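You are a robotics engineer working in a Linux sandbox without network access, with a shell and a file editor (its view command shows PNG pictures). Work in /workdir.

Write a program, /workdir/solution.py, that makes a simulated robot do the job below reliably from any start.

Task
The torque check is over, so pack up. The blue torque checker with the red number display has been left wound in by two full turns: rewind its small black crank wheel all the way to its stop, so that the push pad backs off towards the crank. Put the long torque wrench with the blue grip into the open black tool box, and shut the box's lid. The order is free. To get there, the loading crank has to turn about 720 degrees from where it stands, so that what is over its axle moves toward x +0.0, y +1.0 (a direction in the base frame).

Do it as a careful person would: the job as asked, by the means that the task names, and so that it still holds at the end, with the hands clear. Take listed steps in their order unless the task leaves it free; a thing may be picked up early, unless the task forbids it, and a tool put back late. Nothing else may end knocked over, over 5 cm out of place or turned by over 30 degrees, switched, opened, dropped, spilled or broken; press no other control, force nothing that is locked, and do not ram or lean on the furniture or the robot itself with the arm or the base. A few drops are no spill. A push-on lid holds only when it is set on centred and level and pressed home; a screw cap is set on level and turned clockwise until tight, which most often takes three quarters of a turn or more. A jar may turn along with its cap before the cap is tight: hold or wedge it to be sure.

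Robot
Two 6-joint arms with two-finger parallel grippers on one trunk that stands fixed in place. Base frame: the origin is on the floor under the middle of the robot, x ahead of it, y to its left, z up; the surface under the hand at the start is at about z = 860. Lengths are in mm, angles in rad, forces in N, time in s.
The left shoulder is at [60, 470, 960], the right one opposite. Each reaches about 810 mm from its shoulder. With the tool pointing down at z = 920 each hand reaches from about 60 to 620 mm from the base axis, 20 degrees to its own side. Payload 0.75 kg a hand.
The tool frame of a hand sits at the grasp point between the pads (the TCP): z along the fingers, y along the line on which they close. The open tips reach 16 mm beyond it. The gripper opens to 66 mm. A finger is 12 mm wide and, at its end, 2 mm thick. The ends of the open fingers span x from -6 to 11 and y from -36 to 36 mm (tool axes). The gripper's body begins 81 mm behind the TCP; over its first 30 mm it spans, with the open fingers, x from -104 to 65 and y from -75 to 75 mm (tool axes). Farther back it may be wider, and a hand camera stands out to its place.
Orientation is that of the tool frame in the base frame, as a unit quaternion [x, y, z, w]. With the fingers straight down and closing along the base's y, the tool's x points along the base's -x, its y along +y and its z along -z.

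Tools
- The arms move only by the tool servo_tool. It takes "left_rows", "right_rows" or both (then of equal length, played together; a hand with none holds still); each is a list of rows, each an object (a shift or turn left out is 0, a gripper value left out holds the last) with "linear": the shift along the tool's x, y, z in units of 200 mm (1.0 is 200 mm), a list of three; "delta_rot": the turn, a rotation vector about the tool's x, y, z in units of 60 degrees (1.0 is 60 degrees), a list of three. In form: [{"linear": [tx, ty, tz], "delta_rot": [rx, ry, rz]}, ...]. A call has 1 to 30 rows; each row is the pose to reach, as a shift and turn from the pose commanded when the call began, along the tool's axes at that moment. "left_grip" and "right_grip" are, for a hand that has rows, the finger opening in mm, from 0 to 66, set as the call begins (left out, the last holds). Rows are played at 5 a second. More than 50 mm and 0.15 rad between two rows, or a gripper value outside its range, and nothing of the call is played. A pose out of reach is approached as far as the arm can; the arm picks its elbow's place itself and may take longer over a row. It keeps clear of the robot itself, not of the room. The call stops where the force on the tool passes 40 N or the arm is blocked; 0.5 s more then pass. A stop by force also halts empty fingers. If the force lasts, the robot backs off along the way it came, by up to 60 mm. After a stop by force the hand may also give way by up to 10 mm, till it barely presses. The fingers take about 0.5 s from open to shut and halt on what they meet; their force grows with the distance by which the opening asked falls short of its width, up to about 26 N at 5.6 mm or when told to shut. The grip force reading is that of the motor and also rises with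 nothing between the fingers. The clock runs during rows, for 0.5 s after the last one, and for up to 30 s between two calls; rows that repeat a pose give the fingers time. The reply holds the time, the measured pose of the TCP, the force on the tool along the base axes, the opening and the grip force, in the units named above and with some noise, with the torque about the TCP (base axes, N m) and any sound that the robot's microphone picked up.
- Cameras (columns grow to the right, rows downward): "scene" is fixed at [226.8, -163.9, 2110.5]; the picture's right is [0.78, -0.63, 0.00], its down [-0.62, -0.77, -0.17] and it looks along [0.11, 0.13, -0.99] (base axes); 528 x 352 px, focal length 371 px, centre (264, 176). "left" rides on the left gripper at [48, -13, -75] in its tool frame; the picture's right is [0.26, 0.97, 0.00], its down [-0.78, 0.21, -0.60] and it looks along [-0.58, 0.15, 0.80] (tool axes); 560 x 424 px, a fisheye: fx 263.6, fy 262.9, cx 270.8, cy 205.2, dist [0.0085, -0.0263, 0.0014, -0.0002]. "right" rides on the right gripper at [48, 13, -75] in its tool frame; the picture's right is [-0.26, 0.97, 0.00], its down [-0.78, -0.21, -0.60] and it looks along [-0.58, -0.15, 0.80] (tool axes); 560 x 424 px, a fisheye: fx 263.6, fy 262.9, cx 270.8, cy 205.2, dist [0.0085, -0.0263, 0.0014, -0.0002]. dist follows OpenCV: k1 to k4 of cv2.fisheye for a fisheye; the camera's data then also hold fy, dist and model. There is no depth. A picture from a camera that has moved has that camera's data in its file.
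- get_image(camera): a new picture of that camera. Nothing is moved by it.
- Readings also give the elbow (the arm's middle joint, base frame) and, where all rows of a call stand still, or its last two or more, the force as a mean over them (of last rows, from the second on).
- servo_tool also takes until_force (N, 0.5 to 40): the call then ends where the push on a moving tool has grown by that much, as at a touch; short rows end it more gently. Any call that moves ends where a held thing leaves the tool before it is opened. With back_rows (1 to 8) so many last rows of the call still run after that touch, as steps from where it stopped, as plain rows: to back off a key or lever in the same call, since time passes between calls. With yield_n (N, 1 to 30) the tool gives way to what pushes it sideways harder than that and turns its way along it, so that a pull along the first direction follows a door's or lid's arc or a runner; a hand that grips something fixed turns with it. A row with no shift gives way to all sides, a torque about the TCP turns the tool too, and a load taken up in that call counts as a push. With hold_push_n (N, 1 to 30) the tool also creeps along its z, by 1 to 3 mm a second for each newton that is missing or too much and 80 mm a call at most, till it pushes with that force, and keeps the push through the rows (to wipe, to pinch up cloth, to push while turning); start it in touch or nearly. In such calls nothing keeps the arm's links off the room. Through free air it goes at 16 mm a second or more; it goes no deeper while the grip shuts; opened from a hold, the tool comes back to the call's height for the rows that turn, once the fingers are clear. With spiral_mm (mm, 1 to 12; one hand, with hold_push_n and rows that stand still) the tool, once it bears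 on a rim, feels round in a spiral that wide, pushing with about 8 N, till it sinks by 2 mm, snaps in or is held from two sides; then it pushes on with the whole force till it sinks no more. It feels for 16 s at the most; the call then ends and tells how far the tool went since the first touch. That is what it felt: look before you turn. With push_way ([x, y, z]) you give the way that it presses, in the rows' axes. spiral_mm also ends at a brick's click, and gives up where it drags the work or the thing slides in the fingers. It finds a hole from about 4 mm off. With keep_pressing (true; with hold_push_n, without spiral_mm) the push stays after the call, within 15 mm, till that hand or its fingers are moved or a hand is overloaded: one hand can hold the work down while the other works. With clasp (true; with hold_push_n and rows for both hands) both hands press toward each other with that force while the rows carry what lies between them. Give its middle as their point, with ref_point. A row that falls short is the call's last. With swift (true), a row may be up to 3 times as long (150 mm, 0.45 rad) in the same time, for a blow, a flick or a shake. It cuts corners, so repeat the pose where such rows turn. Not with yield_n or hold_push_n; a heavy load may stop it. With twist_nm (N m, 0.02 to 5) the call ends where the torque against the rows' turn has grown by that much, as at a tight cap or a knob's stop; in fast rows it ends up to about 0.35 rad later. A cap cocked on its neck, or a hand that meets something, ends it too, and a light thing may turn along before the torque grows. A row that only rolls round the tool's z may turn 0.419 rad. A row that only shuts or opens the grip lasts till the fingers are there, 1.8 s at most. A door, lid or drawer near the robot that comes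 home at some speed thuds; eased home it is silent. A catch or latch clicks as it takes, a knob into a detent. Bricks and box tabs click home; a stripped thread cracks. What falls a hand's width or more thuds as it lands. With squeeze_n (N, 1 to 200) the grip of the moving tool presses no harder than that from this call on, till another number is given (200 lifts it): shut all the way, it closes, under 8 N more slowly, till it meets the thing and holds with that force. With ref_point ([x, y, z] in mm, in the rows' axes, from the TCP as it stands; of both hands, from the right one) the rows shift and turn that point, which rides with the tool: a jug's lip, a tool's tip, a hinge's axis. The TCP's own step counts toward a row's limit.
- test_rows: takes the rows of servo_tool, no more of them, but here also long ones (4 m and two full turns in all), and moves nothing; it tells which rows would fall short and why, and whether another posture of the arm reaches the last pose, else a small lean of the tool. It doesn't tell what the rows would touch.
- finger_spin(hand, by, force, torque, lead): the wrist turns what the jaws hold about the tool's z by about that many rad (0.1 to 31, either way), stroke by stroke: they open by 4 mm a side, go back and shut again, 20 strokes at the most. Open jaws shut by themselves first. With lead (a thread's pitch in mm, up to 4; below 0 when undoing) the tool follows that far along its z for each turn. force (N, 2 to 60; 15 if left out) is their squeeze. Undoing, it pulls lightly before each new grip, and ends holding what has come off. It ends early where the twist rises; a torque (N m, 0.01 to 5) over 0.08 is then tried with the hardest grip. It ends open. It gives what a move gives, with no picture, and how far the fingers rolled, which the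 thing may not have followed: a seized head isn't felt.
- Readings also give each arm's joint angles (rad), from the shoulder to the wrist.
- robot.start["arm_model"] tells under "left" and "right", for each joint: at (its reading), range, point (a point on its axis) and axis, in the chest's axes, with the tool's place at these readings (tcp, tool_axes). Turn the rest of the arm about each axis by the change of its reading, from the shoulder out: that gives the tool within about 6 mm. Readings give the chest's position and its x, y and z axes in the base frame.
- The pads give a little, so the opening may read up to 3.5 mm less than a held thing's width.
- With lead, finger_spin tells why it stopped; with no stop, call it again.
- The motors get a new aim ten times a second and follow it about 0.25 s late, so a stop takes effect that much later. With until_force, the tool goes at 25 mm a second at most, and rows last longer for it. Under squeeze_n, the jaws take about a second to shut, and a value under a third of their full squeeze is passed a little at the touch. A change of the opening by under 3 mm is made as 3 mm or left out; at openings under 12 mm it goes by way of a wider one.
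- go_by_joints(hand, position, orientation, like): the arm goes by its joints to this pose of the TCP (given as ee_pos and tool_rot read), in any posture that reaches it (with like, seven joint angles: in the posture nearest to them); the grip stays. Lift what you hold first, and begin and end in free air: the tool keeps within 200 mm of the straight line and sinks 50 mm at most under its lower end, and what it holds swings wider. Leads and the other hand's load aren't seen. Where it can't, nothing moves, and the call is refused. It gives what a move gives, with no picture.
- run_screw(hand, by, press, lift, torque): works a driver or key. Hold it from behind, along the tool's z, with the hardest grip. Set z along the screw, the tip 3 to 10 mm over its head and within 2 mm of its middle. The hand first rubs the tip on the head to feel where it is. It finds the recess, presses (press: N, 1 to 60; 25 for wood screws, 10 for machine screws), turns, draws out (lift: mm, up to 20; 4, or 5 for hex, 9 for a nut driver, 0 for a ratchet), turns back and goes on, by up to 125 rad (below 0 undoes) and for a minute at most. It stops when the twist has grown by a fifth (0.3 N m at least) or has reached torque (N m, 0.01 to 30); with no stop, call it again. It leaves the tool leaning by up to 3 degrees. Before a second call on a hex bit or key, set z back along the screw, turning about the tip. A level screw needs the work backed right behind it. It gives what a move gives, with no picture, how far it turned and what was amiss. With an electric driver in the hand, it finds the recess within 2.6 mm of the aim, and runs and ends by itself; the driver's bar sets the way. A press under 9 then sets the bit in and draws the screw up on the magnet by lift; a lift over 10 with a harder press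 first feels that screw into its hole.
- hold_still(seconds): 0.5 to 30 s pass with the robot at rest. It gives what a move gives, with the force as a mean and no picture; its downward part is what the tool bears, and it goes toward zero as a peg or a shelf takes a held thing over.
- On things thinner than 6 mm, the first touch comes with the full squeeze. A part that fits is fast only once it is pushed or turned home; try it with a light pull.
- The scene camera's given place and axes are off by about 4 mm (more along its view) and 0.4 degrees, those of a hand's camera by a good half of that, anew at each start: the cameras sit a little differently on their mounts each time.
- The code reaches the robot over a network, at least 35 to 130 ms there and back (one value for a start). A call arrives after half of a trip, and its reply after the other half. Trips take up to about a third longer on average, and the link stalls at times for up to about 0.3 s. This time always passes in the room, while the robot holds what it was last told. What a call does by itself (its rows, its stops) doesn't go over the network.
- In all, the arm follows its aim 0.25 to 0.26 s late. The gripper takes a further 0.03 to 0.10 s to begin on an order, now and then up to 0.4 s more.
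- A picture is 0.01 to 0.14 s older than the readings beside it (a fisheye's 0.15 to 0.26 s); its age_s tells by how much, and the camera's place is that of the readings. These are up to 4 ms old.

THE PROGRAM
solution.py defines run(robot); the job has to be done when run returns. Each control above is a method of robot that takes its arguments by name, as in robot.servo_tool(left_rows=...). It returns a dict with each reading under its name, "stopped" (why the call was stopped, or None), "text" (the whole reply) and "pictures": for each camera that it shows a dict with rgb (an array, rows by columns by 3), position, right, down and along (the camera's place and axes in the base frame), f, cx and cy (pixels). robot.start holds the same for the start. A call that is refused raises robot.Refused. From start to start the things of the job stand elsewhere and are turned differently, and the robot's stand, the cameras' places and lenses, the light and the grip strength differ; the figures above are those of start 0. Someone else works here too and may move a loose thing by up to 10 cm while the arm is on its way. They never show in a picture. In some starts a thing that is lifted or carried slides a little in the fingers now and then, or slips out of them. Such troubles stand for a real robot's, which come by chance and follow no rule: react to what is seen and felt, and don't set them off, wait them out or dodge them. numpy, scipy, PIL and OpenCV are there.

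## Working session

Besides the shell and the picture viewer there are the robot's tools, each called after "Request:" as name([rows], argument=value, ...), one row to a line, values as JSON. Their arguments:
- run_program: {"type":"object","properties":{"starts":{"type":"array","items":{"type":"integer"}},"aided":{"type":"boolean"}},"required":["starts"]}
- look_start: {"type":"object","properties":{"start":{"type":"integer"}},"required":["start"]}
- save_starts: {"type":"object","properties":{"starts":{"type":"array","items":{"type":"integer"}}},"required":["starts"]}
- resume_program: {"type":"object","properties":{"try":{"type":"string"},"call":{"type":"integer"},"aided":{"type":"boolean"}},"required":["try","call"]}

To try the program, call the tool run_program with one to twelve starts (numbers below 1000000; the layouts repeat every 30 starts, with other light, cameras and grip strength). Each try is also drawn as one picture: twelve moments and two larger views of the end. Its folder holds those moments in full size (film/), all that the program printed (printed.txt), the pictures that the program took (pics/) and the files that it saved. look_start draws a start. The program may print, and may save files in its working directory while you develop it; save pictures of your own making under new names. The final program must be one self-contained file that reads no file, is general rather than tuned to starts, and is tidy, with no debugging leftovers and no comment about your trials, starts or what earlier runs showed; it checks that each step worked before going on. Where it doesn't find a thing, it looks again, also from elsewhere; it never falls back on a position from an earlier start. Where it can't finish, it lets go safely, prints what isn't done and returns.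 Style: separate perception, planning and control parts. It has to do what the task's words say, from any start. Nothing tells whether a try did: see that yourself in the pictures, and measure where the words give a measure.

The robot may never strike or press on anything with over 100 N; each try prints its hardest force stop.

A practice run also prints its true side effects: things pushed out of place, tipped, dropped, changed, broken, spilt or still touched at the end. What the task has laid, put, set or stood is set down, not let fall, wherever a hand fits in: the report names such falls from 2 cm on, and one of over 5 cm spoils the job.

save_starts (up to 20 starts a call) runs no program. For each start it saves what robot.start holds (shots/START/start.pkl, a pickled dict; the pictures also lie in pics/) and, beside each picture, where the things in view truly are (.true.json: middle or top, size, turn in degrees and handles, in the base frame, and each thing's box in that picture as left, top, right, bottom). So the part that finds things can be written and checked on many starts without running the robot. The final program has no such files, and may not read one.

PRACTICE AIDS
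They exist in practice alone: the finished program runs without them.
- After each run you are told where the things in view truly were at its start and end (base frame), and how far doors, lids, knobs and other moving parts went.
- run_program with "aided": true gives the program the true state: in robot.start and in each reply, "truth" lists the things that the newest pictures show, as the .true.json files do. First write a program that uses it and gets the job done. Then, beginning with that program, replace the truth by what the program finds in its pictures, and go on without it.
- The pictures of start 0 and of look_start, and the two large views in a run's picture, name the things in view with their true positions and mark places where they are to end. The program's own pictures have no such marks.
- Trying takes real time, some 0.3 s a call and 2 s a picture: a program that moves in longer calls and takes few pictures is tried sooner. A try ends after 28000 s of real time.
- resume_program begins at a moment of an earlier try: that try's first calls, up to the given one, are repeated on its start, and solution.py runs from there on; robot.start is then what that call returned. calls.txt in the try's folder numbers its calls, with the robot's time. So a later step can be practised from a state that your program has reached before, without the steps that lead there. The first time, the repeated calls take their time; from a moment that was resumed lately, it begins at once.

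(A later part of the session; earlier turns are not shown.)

```bash
cd /workdir; cat src/h_task.py
```

```text
# ======================================================================================
# The task
# ======================================================================================

class Workplace:
    """The two arms, and what the cameras have shown of the bench."""
    SPOTS = [(430, y, BENCH) for y in (-350, 350, 0)]

    def __init__(self, robot):
        self.robot = robot
        self.arms = {side: Arm(robot, side) for side in ("left", "right")}
        self.kins = {side: arm.kin for side, arm in self.arms.items()}
        self.scene = self.box = self.checker = self.wrench = None
        self.clutter, self.doubts, self.clicks_at_rest = [], [], 0

    @property
    def joints(self):
        return {side: arm.joints for side, arm in self.arms.items()}

    @property
    def clicks(self):
        return self.clicks_at_rest + sum(arm.clicks for arm in self.arms.values())

    def view(self, camera):
        reply = self.robot.get_image(camera=camera)
        picture = reply["pictures"][camera]
        self.clicks_at_rest += "click" in reply["text"]
        if camera == "scene":
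            parts = [arm_spheres(arm.kin, arm.joints, hand_spheres(arm.opening, tips=True))
                     for arm in self.arms.values()]
            return View(picture, np.vstack([np.column_stack(part) for part in parts]))
        arm = self.arms[camera]
        fingers = finger_spheres(arm.opening)
        return View(picture, np.column_stack([carry(arm.pose, fingers[:, :3]), fingers[:, 3]]))

    def search(self, name, find, open_box=None):
        """Looks for a thing in the scene; failing that, with the hands elsewhere and with their cameras."""
        found = find(self.scene)
        for spot in ([open_box.pose[:3, 3]] if open_box else []) + self.SPOTS:
            if found is not None:
                break
            rating, side, pose = plan_lookout(self.kins, spot, self.obstacles(self.box, self.checker))
            if rating > 0:
                self.travel(self.arms[side], pose)
                view = self.view(side)
                if open_box:
                    align_view(view, self.arms[side].pose, open_box)
                found = find(view) or find(self.view("scene"))
                self.withdraw()
        if found is None:
            raise Trouble(f"the {name} is not to be seen")
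        return found

    def survey(self, with_wrench=False):
        """Brings the hands out of the way and finds the things anew."""
        self.withdraw()
        self.scene = self.view("scene")
        self.box = self.search("tool box", lambda view: find_box(view, self.box))
        self.checker = find_checker(self.scene, solids_of(self.box)) or self.checker
        self.wrench = None
        if with_wrench:
            self.wrench = self.search("wrench", lambda view: find_wrench(view, self.box, solids_of(self.checker)),
                                      self.box if self.box.is_open else None)
        self.clutter = find_clutter(self.scene, solids_of(self.box, self.checker, self.wrench))

    def casts_doubt(self, known, seen):
        """Tells whether a sighting belies a thing's known place. An arm in view can mislead, so a repeat does not."""
        if alike(known, seen) or any(alike(known, place) and alike(seen, sighting) for place, sighting in self.doubts):
            return False
        self.doubts.append((known, seen))
        return True

    def box_has_moved(self, view):
        """Tells whether the view shows the box elsewhere than it was known to be, and notes its new place."""
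        seen = find_box(view, self.box)
        if seen is None or seen.is_open != self.box.is_open or not self.casts_doubt(self.box, seen):
            return False
        self.box = seen
        return True

    def obstacles(self, *things):
        """For each arm: the things, the other arm, the room and the clutter."""
        walls = self.checker.surroundings() if self.checker else []
        common = BENCH_SOLIDS + walls + self.clutter + solids_of(*things)
        return {side: common + arm_solids(other.kin, other.joints)
                for side, other in zip(self.arms, reversed(self.arms.values()))}

    def travel(self, arm, goal):
        """Takes an arm to a goal around all that is known."""
        arm.travel(goal, self.obstacles(self.box, self.checker, self.wrench)[arm.side])

    def withdraw(self):
        """Takes both arms back to where they started, clear of the bench."""
        for arm in self.arms.values():
            if np.linalg.norm(arm.short_of(arm.home)) > 20:
                self.travel(arm, arm.home)


def chosen(plan, what):
    """The arm's side and the details of a rated plan, if it is good enough."""
    rating, side, details = plan
    if rating < -32:
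        raise Trouble(f"no hand has the room and reach to {what}")
    return side, details


class WrenchJob:
    """Takes the wrench from where it lies and lays it on the floor of the box."""
    undone = "the wrench is not laid in the box"
    LEAST_HELD, LEAST_GRIP, TIGHT, DROOPS = 10, 19.5, 6, rad(8)

    def __init__(self, place):
        self.place, self.taken_from = place, None
        self.in_box = self.unset = False
        self.droops = 0

    def is_done(self):
        place, self.in_box = self.place, False
        for arm in self.carriers():
            self.put_back(arm)
        place.survey(with_wrench=True)
        self.in_box = place.box.holds(place.wrench.ends()).all()
        return self.in_box and not self.unset

    def work(self):
        place = self.place
        if not place.box.is_open:
            raise Trouble("the lid of the box is not open")
        setting = place.kins, place.wrench, place.box, place.obstacles(place.box, place.checker)
        picking = plan_pick(*setting)
        if picking[0] < self.TIGHT and not self.in_box:
            sliding = plan_sliding(*setting, free_slides(place.scene, place.wrench))
            if sliding[0] > picking[0] + 5:
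                side, (grasp, shift) = chosen(sliding, "slide the wrench clear")
                return self.slide(place.arms[side], grasp, shift)
        side, grasp = chosen(picking, "move the wrench")
        arm, in_hand = place.arms[side], np.linalg.inv(grasp)
        self.take(arm, grasp)
        self.lift(arm, in_hand)
        return self.lay_in_box(arm, self.carry_over_box(arm, in_hand))

    def check_hold(self, arm, by_shaft=False):
        if arm.opening < self.LEAST_HELD:
            raise Trouble("the wrench is not in the fingers")
        if by_shaft and arm.opening > self.LEAST_GRIP:
            raise Trouble("the fingers are not on the wrench's shaft")

    def check_still(self):
        """Makes sure that nobody has moved the wrench or the box."""
        place = self.place
        view = place.view("scene")
        if place.box_has_moved(view):
            raise Trouble("the box has been moved")
        if place.casts_doubt(place.wrench, find_wrench(view, place.box, solids_of(place.checker), place.wrench)):
            raise Trouble("the wrench is not where it was")

    def approach(self, arm, grasp):
        """Brings the open fingers over the wrench, and returns its pose as this arm's readings have it."""
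        place, wrench = self.place, self.place.wrench
        arm.grip(PICK_OPENING)
        place.travel(arm, shifted(wrench.pose @ grasp, LOOK_HEIGHT * Z))
        self.check_still()
        arm.settle(shifted(wrench.pose @ grasp, CLOSE_LOOK_HEIGHT * Z), 15)
        self.check_still()
        wrench = sight_lying_wrench(place.view(arm.side), wrench, LIGHT if self.in_box else COOL) or wrench
        arm.settle(shifted(wrench.pose @ grasp, 45 * Z))
        return wrench.pose

    def come_down(self, arm, hold):
        """Lowers the fingers around the wrench to the ground that it lies on, and shuts them."""
        arm.grip(AROUND_OPENING)
        arm.move(shifted(hold, 22 * Z), 8)
        arm.touch_down(shifted(hold, 22 * Z), 40)
        self.pinch(arm)

    def pinch(self, arm):
        arm.grip(DROP_OPENING - 3)
        arm.touch_down(arm.pose, 16)
        arm.grip(0)

    def regrip(self, arm, hold):
        arm.grip(AROUND_OPENING - 3)
        arm.move(shifted(hold, 3 * Z), 8)
        self.pinch(arm)

    def leave(self, arm):
        arm.grip(AROUND_OPENING)
        arm.move(shifted(arm.pose, 60 * Z), 12)

    def slide(self, arm, grasp, shift):
        lying = self.approach(arm, grasp)
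        try:
            self.come_down(arm, lying @ grasp)
            self.check_hold(arm)
            arm.move(shifted(arm.pose, 3 * Z))
            arm.move(shifted(arm.pose, shift), 6)
        finally:
            self.leave(arm)

    def take(self, arm, grasp):
        """Takes the wrench's shaft where it balances, which is measured from the start of its grip."""
        lying, way = self.approach(arm, grasp), way_to_grip(grasp)
        try:
            self.come_down(arm, lying @ grasp)
            self.check_hold(arm, by_shaft=True)
            first, along = arm.pose, lying[:3, 0]
            self.regrip(arm, shifted(first, (self.feel_for_grip(arm, along, way) - way) * along))
            self.check_hold(arm, by_shaft=True)
        except Trouble:
            self.leave(arm)
            raise

    def feel_for_grip(self, arm, along, aim):
        """How far along the shaft the fingers begin to shut on the thick grip, which is expected at `aim`."""
        first, thin, thick = arm.pose, -np.inf, np.inf
        for tolerance in (10, 10, 10, 10, 10, 12, 13, 14, 15):
            self.regrip(arm, shifted(first, aim * along))
            self.check_hold(arm)
            if arm.opening > self.LEAST_GRIP:
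                thick = -arm.short_of(first) @ along
            else:
                thin = -arm.short_of(first) @ along
            aim = thick - 12 if np.isinf(thin) else thin + 12 if np.isinf(thick) else (thin + thick) / 2
            if thick - thin < tolerance:
                return aim
        raise Trouble("the wrench's grip is not to be felt")

    def lift(self, arm, in_hand):
        """Lifts the wrench and looks whether it stays level. If not, a new hold is tried, but only twice."""
        before = self.place.view(arm.side)
        self.place.wrench, self.taken_from, self.unset = None, arm.pose, True
        arm.load = wrench_spheres(in_hand)
        arm.move(shifted(self.taken_from, LOOK_HEIGHT * Z), 12)
        self.check_hold(arm)
        droop = held_wrench_droop(before, self.place.view(arm.side), Wrench(arm.pose @ unrolled(in_hand)))
        if abs(droop) > self.DROOPS:
            arm.load = np.vstack([arm.load, wrench_spheres(unrolled(in_hand) @ frame(rotation=turn(Y, droop)))])
            self.droops += 1
            if self.droops <= 2:
                raise Trouble("the wrench droops in the fingers")

    def carry_over_box(self, arm, in_hand):
        """Brings the wrench over the box, looks how it lies in the fingers, and returns its way down."""
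        place, sighted = self.place, False
        for _ in range(5):
            solids = place.obstacles(place.box, place.checker)[arm.side]
            rating, path = plan_placing(arm.kin, place.box, in_hand, solids, arm.joints)
            chosen((rating, arm.side, path), "lay the wrench in the box")
            if sighted and len(pose_line(arm.pose, path[0], 36, rad(12))) == 1:
                return np.array([arm.pose, *path[1:]])
            place.travel(arm, path[0])
            self.check_hold(arm)
            view = place.view("scene")
            sighted = not place.box_has_moved(view)
            slide = held_wrench_slide(view, Wrench(arm.pose @ in_hand), place.box.solids())
            in_hand = shifted(in_hand, slide * in_hand[:3, 0])
        raise Trouble("the wrench can't be lined up with the box")

    def lay_in_box(self, arm, path):
        way = pose_way(path[:-1], 12, 0.04)
        try:
            arm.follow(way[1:])
            arm.settle(way[-1])
            self.set_down(arm, way[-1], 56, DROP_OPENING)
        finally:
            arm.back_out(way)

    def set_down(self, arm, start, reach, opening):
        arm.touch_down(start, reach)
        self.check_hold(arm)
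        arm.grip(opening)
        self.unset = False

    def carriers(self):
        """The arms that hold the wrench; one that it has slipped from is marked as empty."""
        for arm in self.place.arms.values():
            if arm.opening < self.LEAST_HELD:
                arm.load = NO_LOAD
        return [arm for arm in self.place.arms.values() if arm.is_loaded]

    def put_back(self, arm):
        """Sets the held wrench down where it was taken from."""
        over, near = (shifted(self.taken_from, height * Z) for height in (LOOK_HEIGHT, 20))
        self.place.travel(arm, over)
        arm.move(near, 8)
        self.set_down(arm, near, 32, AROUND_OPENING)
        arm.move(over, 12)

    def give_up(self):
        """Sets a wrench that is still held down on whatever lies below."""
        for arm in self.carriers():
            with reporting(self.place.robot):
                self.set_down(arm, arm.pose, arm.pose[2, 3] - BENCH, AROUND_OPENING)
                self.leave(arm)


class LidJob:
    """Tips the lid forward and presses it into its catch."""
    undone = "the lid of the box is not shut and latched"

    def __init__(self, place):
        self.place, self.clicks_before = place, place.clicks

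    def is_done(self):
        self.place.survey()
        return not self.place.box.is_open and self.place.clicks > self.clicks_before

    def work(self):
        if self.place.box.is_open:
            self.tip()
        else:
            self.press()

    def reach_for(self, planner, what):
        """Plans a stroke on the lid and brings the shut fingers to its start."""
        place = self.place
        side, path = chosen(planner(place.kins, place.joints, place.box, place.obstacles(place.checker)), what)
        arm = place.arms[side]
        arm.grip(0)
        place.travel(arm, path[0])
        if place.box_has_moved(place.view("scene")):
            raise Trouble("the box has been moved")
        return arm, path

    def tip(self):
        place = self.place
        arm, path = self.reach_for(plan_tipping, "tip the lid")
        way = pose_way(path, 10)
        try:
            arm.follow(way[1:])
        except Trouble:
            arm.back_out(way)
            raise
        place.box = find_box(place.view("scene"), place.box) or replace(place.box, lid=Box.ON_CATCH)

    def press(self):
        arm, (over, on) = self.reach_for(plan_pressing, "press the lid")
        clicks = arm.clicks
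        arm.move(shifted(on, 18 * Z), 8)
        for depth in range(-12, 53, 4):
            if not arm.attempt([shifted(on, -depth * Z)]) or arm.clicks > clicks:
                break
        arm.move(over, 12)


class CrankJob:
    """Turns the crank stroke by stroke, with a look after each, until it goes no farther."""
    undone = "the crank is not wound back to its stop"
    WOUND_IN, STALLED = rad(720), rad(8)
    OPENING, SQUEEZE, WHEEL_READS = 36, 20, (8, 18)

    def __init__(self, place):
        self.place, self.at_stop = place, False
        self.first_angle, self.angle = None, 0.0

    def is_done(self):
        self.place.withdraw()
        return self.at_stop

    def work(self):
        place = self.place
        if place.checker is None:
            place.checker = place.search("torque checker", lambda view: find_checker(view, solids_of(place.box)))
        plan = plan_cranking(place.kins, place.checker, place.obstacles(place.box))
        side, (lean, roll) = chosen(plan, "turn the crank")
        arm, lookout = place.arms[side], crank_lookout(place.checker, lean)
        checker = self.sight(arm, lookout)
        while self.angle - self.first_angle < 1.6 * self.WOUND_IN:
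            before = self.angle
            resisted = not self.stroke(arm, *crank_stroke(checker, lean, roll, self.angle))
            checker = self.sight(arm, lookout)
            if self.angle - before < self.STALLED:
                self.at_stop = resisted and self.angle - self.first_angle > 0.96 * self.WOUND_IN
                if self.at_stop:
                    return
                raise Trouble("the crank did not follow the hand")
        raise Trouble("the crank turns on without a stop")

    def sight(self, arm, lookout):
        """Notes how the crank stands, and returns the checker's place as this arm's readings have it."""
        place = self.place
        arm.grip(WIDEST_OPENING)
        place.travel(arm, lookout)
        seen = sight_crank(place.view(arm.side), arm.pose, place.checker, solids_of(place.box))
        if seen is None:
            raise Trouble("the hand's camera does not show the crank")
        checker, angle = seen
        self.angle += wrap(angle - self.angle)
        if self.first_angle is None:
            self.first_angle = self.angle
        return checker

    def stroke(self, arm, pinch, path):
        """Takes the crank along a path. Returns False if it resisted on the way."""
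        back = -70 * path[0, :3, 2]
        arm.grip(self.OPENING if pinch else 0)
        self.place.travel(arm, shifted(path[0], back))
        try:
            arm.settle(path[0], 10)
            if pinch:
                arm.grip(0, self.SQUEEZE)
                if not self.WHEEL_READS[0] < arm.opening < self.WHEEL_READS[1]:
                    raise Trouble("the crank's wheel is not in the fingers")
            return arm.drive(path)
        finally:
            arm.relax()
            if pinch:
                arm.grip(self.OPENING)
            arm.move(shifted(arm.pose, back), 12)


@contextmanager
def reporting(robot):
    """Prints what goes wrong, and lets the program go on."""
    try:
        yield
    except (Trouble, robot.Refused) as trouble:
        print(f"Trouble: {trouble}")


def carry_out(job, tries):
    """Works at a job until it checks out as done."""
    for tries_left in range(tries, -1, -1):
        with reporting(job.place.robot):
            if job.is_done():
                return True
            if tries_left:
                job.work()
    return False


def run(robot):
    place, undone = Workplace(robot), []
    wrench = WrenchJob(place)
    if not carry_out(wrench, 12):
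        wrench.give_up()
        undone.append(wrench.undone)
    if not (wrench.in_box and carry_out(LidJob(place), 7)):
        undone.append(LidJob.undone)
    if not carry_out(CrankJob(place), 8):
        undone.append(CrankJob.undone)
    print("Not done: " + "; ".join(undone) if undone else "All done.")
```

```bash
cd /workdir; cat src/d_planning.py src/e_plan_jobs.py
```

```text
# ======================================================================================
# Planning
# ======================================================================================

class Kinematics:
    """An arm's six joints: waist, shoulder, elbow, forearm roll, wrist bend, tool roll.

    Only postures with the elbow up and a positive wrist bend are used, so a pose has one solution.
    """
    TOOL = np.column_stack([-Z, Y, X])
    LEAST_BEND = 0.2

    def __init__(self, model, chest):
        shoulder, elbow, wrist = (np.array(model["point"][i]) for i in (1, 3, 5))
        self.shoulder = shoulder + chest
        self.upper, self.fore = np.linalg.norm(elbow - shoulder), np.linalg.norm(wrist - elbow)
        self.hand = np.linalg.norm(model["tcp"] - wrist)
        self.crook = np.arctan2((elbow - shoulder)[0], (elbow - shoulder)[2]) - model["at"][1]
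        self.low, self.high = np.array(model["range"])[[0, 1, 3, 4, 5, 6]].T
        self.low[4] = self.LEAST_BEND

    def links(self, q):
        """Elbow position(s) and tool pose(s) for joint angles (..., 6)."""
        waist = turn(Z, q[..., 0])
        elbow = self.shoulder + (waist @ turn(Y, q[..., 1] + self.crook))[..., 2] * self.upper
        forearm = waist @ turn(Y, q[..., 1] + q[..., 2] - np.pi / 2)
        hand = forearm @ turn(X, q[..., 3]) @ turn(Y, q[..., 4]) @ turn(X, q[..., 5])
        return elbow, frame(elbow + forearm[..., 0] * self.fore + hand[..., 0] * self.hand, hand @ self.TOOL)

    def pose(self, q):
        return self.links(q)[1]

    def joints(self, pose):
        """Joint angles for tool pose(s); the arm is stretched out towards what it cannot reach."""
        wrist = pose[..., :3, 3] - pose[..., :3, 2] * self.hand - self.shoulder
        out, up = np.hypot(wrist[..., 0], wrist[..., 1]), wrist[..., 2]
        span = np.hypot(out, up)
        waist = np.arctan2(wrist[..., 1], wrist[..., 0])
        spread = (self.upper ** 2 + span ** 2 - self.fore ** 2) / (2 * self.upper * span)
        lean = np.arctan2(out, up) - np.arccos(np.clip(spread, -1, 1))
        dip = -np.arctan2(up - self.upper * np.cos(lean), out - self.upper * np.sin(lean))
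        m = np.swapaxes(turn(Z, waist) @ turn(Y, dip), -1, -2) @ pose[..., :3, :3] @ self.TOOL.T
        return np.stack([waist, lean - self.crook, dip - lean + self.crook + np.pi / 2,
                         np.arctan2(m[..., 1, 0], -m[..., 2, 0]), np.arccos(np.clip(m[..., 0, 0], -1, 1)),
                         np.arctan2(m[..., 0, 1], m[..., 0, 2])], -1)

    def elbow_bend(self, q):
        return q[..., 2] - self.crook

    def slack(self, q):
        """How far the joints are from their limits, and the elbow from being straight."""
        to_limits = np.minimum(q - self.low, self.high - q).min(-1)
        return np.minimum(to_limits, 0.5 * (self.elbow_bend(q) - 0.35))


TIP, WIDEST_OPENING = 16.0, 66.0
CAMERA_PLACE, CAMERA_GAZE = np.array([48.0, 0, -75]), unit([-0.58, 0, 0.8])
BODY_SPHERES = np.array(
    [(x, y, -92, 15) for x in (-8, 10) for y in np.linspace(-61, 61, 6)]
    + [(x, y, z, r) for x, z, r in ((53, -86, 14), (-72, -122, 20), (-96, -116, 20)) for y in (-11, 11)]
    + [(-45, 0, -128, 14), (-5, 0, -120, 28), (0, 0, -157, 35), (0, 0, -197, 38)])


def finger_spheres(opening):
    """Spheres (x, y, z, radius) that cover the fingers, in the tool frame, from the tips back."""
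    finger = (3, 2, 12, 4), (5, 4, 5, 5), (7, 7, -3, 7), (11, 12, -20, 9), (15, 16, -38, 12), (17, 18, -58, 12)
    return np.array([(i * x, j * (opening / 2 + y), z, r) for x, y, z, r in finger for i in (-1, 1) for j in (-1, 1)])


def hand_spheres(opening, tips):
    fingers = finger_spheres(opening)
    return np.vstack([fingers if tips else fingers[-8:], BODY_SPHERES])


def wrench_spheres(in_hand):
    """Spheres that cover a wrench whose pose in the tool frame is `in_hand`, also if it tips in the fingers."""
    points = carry(frame(rotation=turn(Y, rad([-16, 0, 16]))) @ in_hand, np.outer(np.linspace(-152, 152, 11), X))
    return np.insert(points.reshape(-1, 3), 3, 16.0, 1)


def arm_spheres(kin, q, hand):
    """Centres (..., n, 3) and radii of the spheres that cover an arm with its hand."""
    elbow, tool = kin.links(q)
    wrist = tool[..., :3, 3] - tool[..., :3, 2] * kin.hand
    fore, upper = np.linspace(0.13, 1, 8)[:, None], np.linspace(0.15, 0.6, 4)[:, None]
    centres = [carry(tool, hand[:, :3]), wrist[..., None, :] * (1 - fore) + elbow[..., None, :] * fore,
               elbow[..., None, :] * (1 - upper) + kin.shoulder * upper]
    return np.concatenate(centres, -2), np.concatenate([hand[:, 3], [36, 34, 30, 26, 26, 26, 32, 42], [38] * 4])


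def arm_solids(kin, q):
    """A resting arm as an obstacle for the other one."""
    elbow, tool = kin.links(q)
    wrist = tool[:3, 3] - tool[:3, 2] * kin.hand
    solids = blocks(tool, (-115, 65, -75, 75, -235, -75), (-30, 30, -62, 62, -75, TIP))
    for start, end in ((kin.shoulder - 100 * Z, kin.shoulder), (kin.shoulder, elbow), (elbow, wrist)):
        along = Rotation.align_vectors([end - start], [X])[0].as_matrix()
        solids += blocks(frame(start, along), (-35, np.linalg.norm(end - start) + 35, -38, 38, -38, 38))
    return solids


def clearance(kin, q, hand, solids):
    """Least distance between the arm at joint angles (..., 6) and the solids."""
    centres, radii = arm_spheres(kin, q, hand)
    flat = centres.reshape(-1, 3).astype(np.float32)
    least = np.full(len(flat), np.inf, np.float32)
    for pose, half in solids:
        pose = pose.astype(np.float32)
        beyond = np.maximum(np.abs((flat - pose[:3, 3]) @ pose[:3, :3]) - half.astype(np.float32), 0)
        least = np.minimum(least, np.einsum("ij,ij->i", beyond, beyond))
    return (np.sqrt(least).reshape(centres.shape[:-1]) - radii).min(-1)


def room(kin, poses, hand, solids):
    """Rates paths (n, k, 4, 4) by their least clearance, less a charge near the joints' limits.

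    `solids` holds one list of obstacles for each of the k steps. Paths that can't be followed get -inf.
    """
    q = kin.joints(poses)
    slack = kin.slack(q).min(-1)
    usable = (slack > 0.03) & (np.abs(np.diff(q, axis=1)).max((1, 2), initial=0) < 1.0)
    rating = np.full(len(poses), -np.inf)
    if usable.any():
        gaps = np.min([clearance(kin, q[usable, k], hand, around) for k, around in enumerate(solids)], 0)
        rating[usable] = np.minimum(gaps, 28) - 80 * np.maximum(0.22 - slack[usable], 0)
    return rating


SWAY = np.array([1, 1, 1, 0.5, 0.5, 0.4])


def joint_line(start, end, step=0.05):
    return np.linspace(start, end, 2 + int((np.abs(end - start) * SWAY).max() / step))[1:]


def plan_route(kin, start, goal, hand, solids):
    """Joint angles along a way through free air, found by growing random trees from both ends."""
    rng = np.random.default_rng(0)
    ends = np.array([start, goal])
    end_gaps = clearance(kin, ends, hand, solids)
    least_slack = min(0.12, kin.slack(ends).min() - 0.01)

    def free(q, wanted):
        """Tells where the arm has room and a bent elbow; near the way's ends, as much as they have will do."""
        from_ends = (np.abs(q[:, None] - ends) * SWAY).max(-1)
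        least_gap = np.minimum(wanted, (end_gaps - 3 + 60 * from_ends).min(-1))
        least_bend = np.minimum(0.95, (kin.elbow_bend(ends) - 0.03 + 0.2 * from_ends).min(-1))
        return ((clearance(kin, q, hand, solids) >= least_gap) & (kin.elbow_bend(q) >= least_bend)
                & (kin.slack(q) >= least_slack))

    def grow(tree, target, wanted):
        """Extends a tree (a list of ways from its root) towards the target and returns the new way."""
        way = tree[np.argmin(np.linalg.norm((np.array([way[-1] for way in tree]) - target) * SWAY, axis=1))]
        line = joint_line(way[-1], target)
        for q in line[np.cumprod(free(line, wanted)) > 0]:
            way = way + [q]
            tree.append(way)
        return way

    def straightened(way, wanted):
        route, here = [], 0
        while here < len(way) - 1:
            there = next((k for k in range(len(way) - 1, here + 1, -1)
                          if free(joint_line(way[here], way[k]), wanted).all()), here + 1)
            route += list(joint_line(way[here], way[there]))
            here = there
        return route

    for wanted in (35, 22, 10):
        spread = np.linspace(0.4, 2, 2400)[:, None]
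        between = kin.pose(start + rng.uniform(-0.1, 1.1, spread.shape) * (goal - start))
        shifts = spread * rng.normal((-60, 0, 40), (110, 110, 70), (len(spread), 3))
        swings = spread * rng.normal(0, (0.2, 0.2, 0.6), (len(spread), 3))
        targets = kin.joints(frame(between[:, :3, 3] + shifts, spin(swings) @ between[:, :3, :3]))
        trees = [[start]], [[goal]]
        for k, target in enumerate([goal, *targets[free(targets, wanted)]]):
            one = grow(trees[k % 2], target, wanted)
            other = grow(trees[1 - k % 2], one[-1], wanted)
            if np.allclose(one[-1], other[-1]):
                way = (one + other[::-1])[::1 if k % 2 == 0 else -1]
                back = straightened([start, *straightened(way, wanted)][::-1], wanted)
                return np.array([goal, *back][-2::-1])
    raise Trouble("there is no free way for the arm")


def hand_attitudes(tilts):
    """Rotations of a hand that is tilted from pointing down, to all sides and rolled all ways, and their tilts."""
    tilt, bearing, roll = lattice(rad(tilts), rad(np.arange(0, 360, 20)), rad(np.arange(0, 360, 45))).T
    return turn(Z, bearing) @ turn(Y, tilt) @ turn(Z, roll - bearing) @ POINTING_DOWN, tilt


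def plan_lookout(kins, spot, solids):
    """The rating, arm and tool pose from which a hand's camera looks down at a spot most steeply."""
    rotations, tilt = hand_attitudes(np.arange(0, 76, 15))
    gazes = rotations @ CAMERA_GAZE
    poses, plans = frame(spot - 370 * gazes - rotations @ CAMERA_PLACE, rotations), []
    for side, kin in kins.items():
        rating = room(kin, poses[:, None], hand_spheres(WIDEST_OPENING, tips=True), [solids[side]])
        rating -= 60 * (1 + gazes[:, 2]) + 3 * tilt
        plans.append((rating.max(), side, poses[np.argmax(rating)]))
    return max(plans, key=lambda plan: plan[0])


# ---- the wrench ----------------------------------------------------------------------

PICK_OPENING, AROUND_OPENING, DROP_OPENING = 50.0, 40.0, 30.0
LOOK_HEIGHT, CLOSE_LOOK_HEIGHT, OVER_RIM = 110.0, 55.0, 45.0


def wrench_grasp(flip, pitch, roll, along=Wrench.BALANCE):
    """Tool pose(s) in the frame of a lying wrench, the fingers across it."""
    rotation = turn(X, roll) @ turn(Y, pitch) @ turn(Z, flip) @ POINTING_DOWN
    return frame(np.multiply.outer(along, X) - rotation[..., 2] * (TIP - 12), rotation)


def way_to_grip(grasp):
    """How far the fingers of a grasp at the balance point can go along the shaft before they meet the grip."""
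    finger_width = np.interp(-np.arcsin(grasp[..., 0, 2]), rad([-50, -12, 16, 50]), (17, 11, 15.5, 29))
    return Wrench.GRIP_FROM - Wrench.BALANCE - finger_width


def awkwardness(pitch, roll):
    return 9 * np.abs(pitch) + 12 * np.abs(roll) + 12 * roll ** 2


def rising(poses, heights):
    """Paths (n, k, 4, 4) that go straight up from the poses."""
    return shifted(poses[:, None], np.outer(heights, Z))


def grasp_room(kin, paths, solids):
    """Rates paths of a hand that reaches down to the ground, which only its fingertips may come near."""
    standing, steps = [(pose, half) for pose, half in solids if pose[2, 3] + half[2] > BENCH + 10], paths.shape[1]
    return np.minimum(room(kin, paths, hand_spheres(PICK_OPENING, tips=False), [solids] * steps),
                      room(kin, paths, finger_spheres(AROUND_OPENING), [standing] * steps) + 5)


def unrolled(in_hand):
    """The held wrench's pose in the tool frame, rolled about its shaft so that the hand is above it."""
    shaft = unit(in_hand[:3, 0] * (1, 0, 1))
    upright = np.column_stack([shaft, Y, np.cross(shaft, Y)])
    return frame(in_hand[:3, 3], upright if upright[2, 2] < 0 else upright * (1, -1, -1))


def plan_placing(kin, box, in_hand, solids, start):
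    """The rating and the tool's path of the best way to lower a held wrench to the box's floor.

    It comes in tipped and levels out inside, which leaves more room at its ends and shortens the reach.
    """
    end, nearer, across, roll, tip = lattice((0, np.pi), (0, 10, 20), (-24, -12, 0, 12, 24), rad([-12, -6, 0, 6, 12]),
                                             rad([-30, -22, -14, 14, 22, 30])).T
    rest, half = box.FLOOR + Wrench.RADIUS, Wrench.HALF_LENGTH
    stages = [(22, box.RIM + OVER_RIM, 1), (22, box.RIM - 25, 1), (8, rest + 45, 0.8), (0, rest + 30, 0.3),
              (0, rest + 25, 0), (0, rest, 0)]
    low_end_inset, low_end_height, part = np.array(stages).T
    tips = np.outer(tip, part)
    along = np.sign(tip)[:, None] * (nearer[:, None] + half - low_end_inset - half * np.cos(tips))
    middles = np.broadcast_arrays(along, across[:, None], low_end_height + half * np.abs(np.sin(tips)))
    attitudes = turn(Y, tips) @ (turn(Z, end) @ turn(X, roll))[:, None]
    paths = box.pose @ frame(np.stack(middles, -1), attitudes) @ np.linalg.inv(unrolled(in_hand))
    rating = room(kin, paths, hand_spheres(DROP_OPENING, tips=False), [solids] * len(part))
    rating -= 0.025 * nearer ** 2 + 0.05 * np.abs(across) + 8 * np.abs(roll) + 10 * (np.abs(tip) - rad(14))
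    rating -= 0.7 * np.abs(kin.joints(paths[:, 0]) - start)[:, 3:].sum(-1)
    return rating.max(), paths[np.argmax(rating)]


def rated_grasps(kin, wrench, solids):
    """The arm's grasps of a lying wrench, each as (rating, tool pose in the wrench's frame, joints when lifted)."""
    rolls = rad(np.arange(-40, 41, 5))
    for flip, pitch in lattice((0, np.pi), rad([-50, -45, *range(-40, 41, 8), 45, 50])):
        grasps = wrench_grasp(flip, pitch, rolls)
        feeling = shifted(grasps, np.outer(way_to_grip(grasps), X))
        paths = wrench.pose @ np.concatenate([feeling[:, None], rising(grasps, (0, 40, LOOK_HEIGHT))], 1)
        lifted = kin.joints(paths[:, -1])
        rating = grasp_room(kin, paths, solids) - awkwardness(pitch, rolls)
        rating -= 20 * np.maximum(1.1 - kin.elbow_bend(lifted), 0)
        best = np.argmax(rating)
        if rating[best] > -18:
            yield rating[best] - 0.7 * abs(lifted[best, 5]) - 0.5 * flip, grasps[best], lifted[best]


def plan_pick(kins, wrench, box, solids):
    """The rating, arm and grasp that best suit taking the wrench from where it lies to the box."""
    plans = [(-np.inf, None, None)]
    for side, kin in kins.items():
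        for picking, grasp, lifted in rated_grasps(kin, wrench, solids[side]):
            placing, _ = plan_placing(kin, box, np.linalg.inv(grasp), solids[side], lifted)
            plans.append((0.6 * min(picking, placing) + 0.2 * (picking + placing), side, grasp))
    return max(plans, key=lambda plan: plan[0])


def plan_sliding(kins, wrench, box, solids, shifts):
    """The rating, arm, and grasp and shift that best slide the wrench out of a tight spot, to be picked up there."""
    along, flip, pitch, roll = lattice((-120, -80, -40, 0, 40, 90, 140), (0, np.pi), rad(np.arange(-40, 41, 20)),
                                       rad(np.arange(-36, 37, 9))).T
    grasps, plans = wrench_grasp(flip, pitch, roll, along), [(-np.inf, None, None)]
    for shift in shifts:
        later = plan_pick(kins, Wrench(shifted(wrench.pose, shift)), box, solids)[0]
        holds = wrench.pose @ grasps
        paths = np.concatenate([rising(holds, (LOOK_HEIGHT, 40, 0)), rising(shifted(holds, shift), (0, 60))], 1)
        for side, kin in kins.items():
            sliding = grasp_room(kin, paths, solids[side]) - awkwardness(pitch, roll) - 0.03 * np.abs(along)
            rating = 0.9 * min(sliding.max(), later) + 0.05 * (sliding.max() + later)
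            plans.append((rating, side, (grasps[np.argmax(sliding)], shift)))
    return max(plans, key=lambda plan: plan[0])


# ---- the lid -------------------------------------------------------------------------

LID_GAP, LID_TIPPED = 30.0, rad(48)


def resting_on_lid(spots, rotations):
    """Tool poses in the lid's frame at which the shut fingers, turned as given, bear on its top at the spots."""
    poses = frame(spots - TIP * rotations[..., 2], rotations)
    fingers = finger_spheres(0)
    x, y, z = np.moveaxis(carry(poses, fingers[:, :3]), -1, 0)
    beside = np.maximum(np.maximum(Box.LID_FRONT - y, np.abs(x) - Box.HALF_LENGTH), 0)
    below = np.where(beside < fingers[:, 3], np.sqrt(np.abs(fingers[:, 3] ** 2 - beside ** 2)) - z, -np.inf)
    return shifted(poses, (Box.LID_TOP + below.max(-1))[..., None] * Z)


def lid_stroke(box, spot, rotations, angles):
    """Paths that start clear of the lid and bear on a spot of its top at each angle; the hand keeps its attitude."""
    lids = box.lid_pose(angles)
    holds = resting_on_lid(spot, np.swapaxes(lids[:, :3, :3], 1, 2) @ rotations[:, None])
    return np.concatenate([lids[0] @ shifted(holds[:, :1], LID_GAP * Z), lids @ holds], 1)


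def plan_tipping(kins, joints, box, solids):
    """The rating, arm and path that best tip the lid forward from behind, till its weight takes it down."""
    angles = np.linspace(box.lid, min(box.lid - 0.2, LID_TIPPED), 6)
    rotations, tilt = hand_attitudes(np.arange(0, 121, 15))
    swept = [replace(box, lid=angle).solids()[Box.BODY_SOLIDS:] for angle in np.linspace(0, angles[-1], 5)]
    plans = []
    for side, kin in kins.items():
        around = [solids[side] + replace(box, lid=angle).solids() + (sum(swept, []) if angle < Box.FALLS_FROM else [])
                  for angle in (box.lid, *angles)]
        for along, radius in lattice((-160, -110, 0, 110, 160), (150, 170)):
            paths = lid_stroke(box, np.array([along, -radius, 0]), rotations, angles)
            rating = room(kin, paths, BODY_SPHERES, around) - 3 * tilt - 0.025 * abs(along)
            rating -= 0.7 * np.abs(kin.joints(paths[:, 0]) - joints[side])[:, 3:].sum(-1)
            rating -= 0.06 * np.linalg.norm(np.diff(paths[:, 1:, :3, 3], axis=1), axis=-1).sum(-1)
            plans.append((rating.max(), side, paths[np.argmax(rating)]))
    return max(plans, key=lambda plan: plan[0])


def plan_pressing(kins, joints, box, solids):
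    """The rating, arm and path (over the lid, then on it) that best press the lid's front into its catch."""
    rotations, tilt = hand_attitudes(np.arange(0, 61, 10))
    shut, plans = replace(box, lid=0.0), []
    for side, kin in kins.items():
        for along in (-130, -65, 0, 65, 130):
            paths = lid_stroke(shut, np.array([along, Box.LID_FRONT + 30, 0]), rotations, np.zeros(1))
            paths[:, 0, 2, 3] += -Box.LID_FRONT * np.sin(box.lid)
            rating = room(kin, paths, BODY_SPHERES, [solids[side] + shut.solids()] * 2) - 14 * tilt - 0.03 * abs(along)
            rating -= 0.7 * np.abs(kin.joints(paths[:, 0]) - joints[side])[:, 3:].sum(-1)
            plans.append((rating.max(), side, paths[np.argmax(rating)]))
    return max(plans, key=lambda plan: plan[0])


# ---- the crank -----------------------------------------------------------------------

def crank_lookout(checker, lean):
    """The tool pose from which the hand's camera sees the wheel's face with the peg."""
    attitude = turn(X, -lean) @ turn(Y, rad(-10)) @ POINTING_DOWN
    return checker.pose @ frame(Checker.peg(0, -43) - 90 * attitude[:, 2] * (0, 1, 1), attitude)


def crank_stroke(checker, lean, roll, peg):
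    """Whether to pinch, and the tool's path, for the next part of a turn. The hand leans about the axle.

    The fingers push the peg while it is on their side of the wheel. Otherwise they pinch the wheel's rim.
    """
    peg = wrap(peg - lean + rad(155)) - rad(155)
    pinch = peg < rad(-50)
    if pinch:
        first, last, tips, tilt = max(rad(-60), peg + rad(65)), rad(60), (np.mean(Checker.WHEEL_SPAN), 0, -9), 0
    else:
        first, last, tips, tilt = peg - rad(20), rad(58), (-45, -17, -16), rad(-10)
    attitude = turn(Y, tilt) @ turn(Z, roll) @ POINTING_DOWN
    places = Checker.peg(np.arange(first, last, rad(2)), 0) + tips - TIP * attitude[:, 2]
    return pinch, checker.pose @ frame(rotation=turn(X, -lean)) @ frame(places, attitude)


def plan_cranking(kins, checker, solids):
    """The rating, arm, and lean and roll of its hand, that leave the most room for the strokes."""
    plans, hand = [], hand_spheres(20, tips=True)
    for lean, roll in lattice(rad(np.arange(0, 56, 5)), rad([90, -90])):
        strokes = [crank_stroke(checker, lean, roll, lean + peg)[1][::8] for peg in rad([-45, 180])]
        poses = np.concatenate([*strokes, [crank_lookout(checker, lean)]])[:, None]
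        for side, kin in kins.items():
            rating = room(kin, poses, hand, [solids[side] + checker.solids(with_crank=False)]).min()
            plans.append((rating - 20 * abs(lean - rad(30)) + np.sign(roll), side, (lean, roll)))
    return max(plans, key=lambda plan: plan[0])
```

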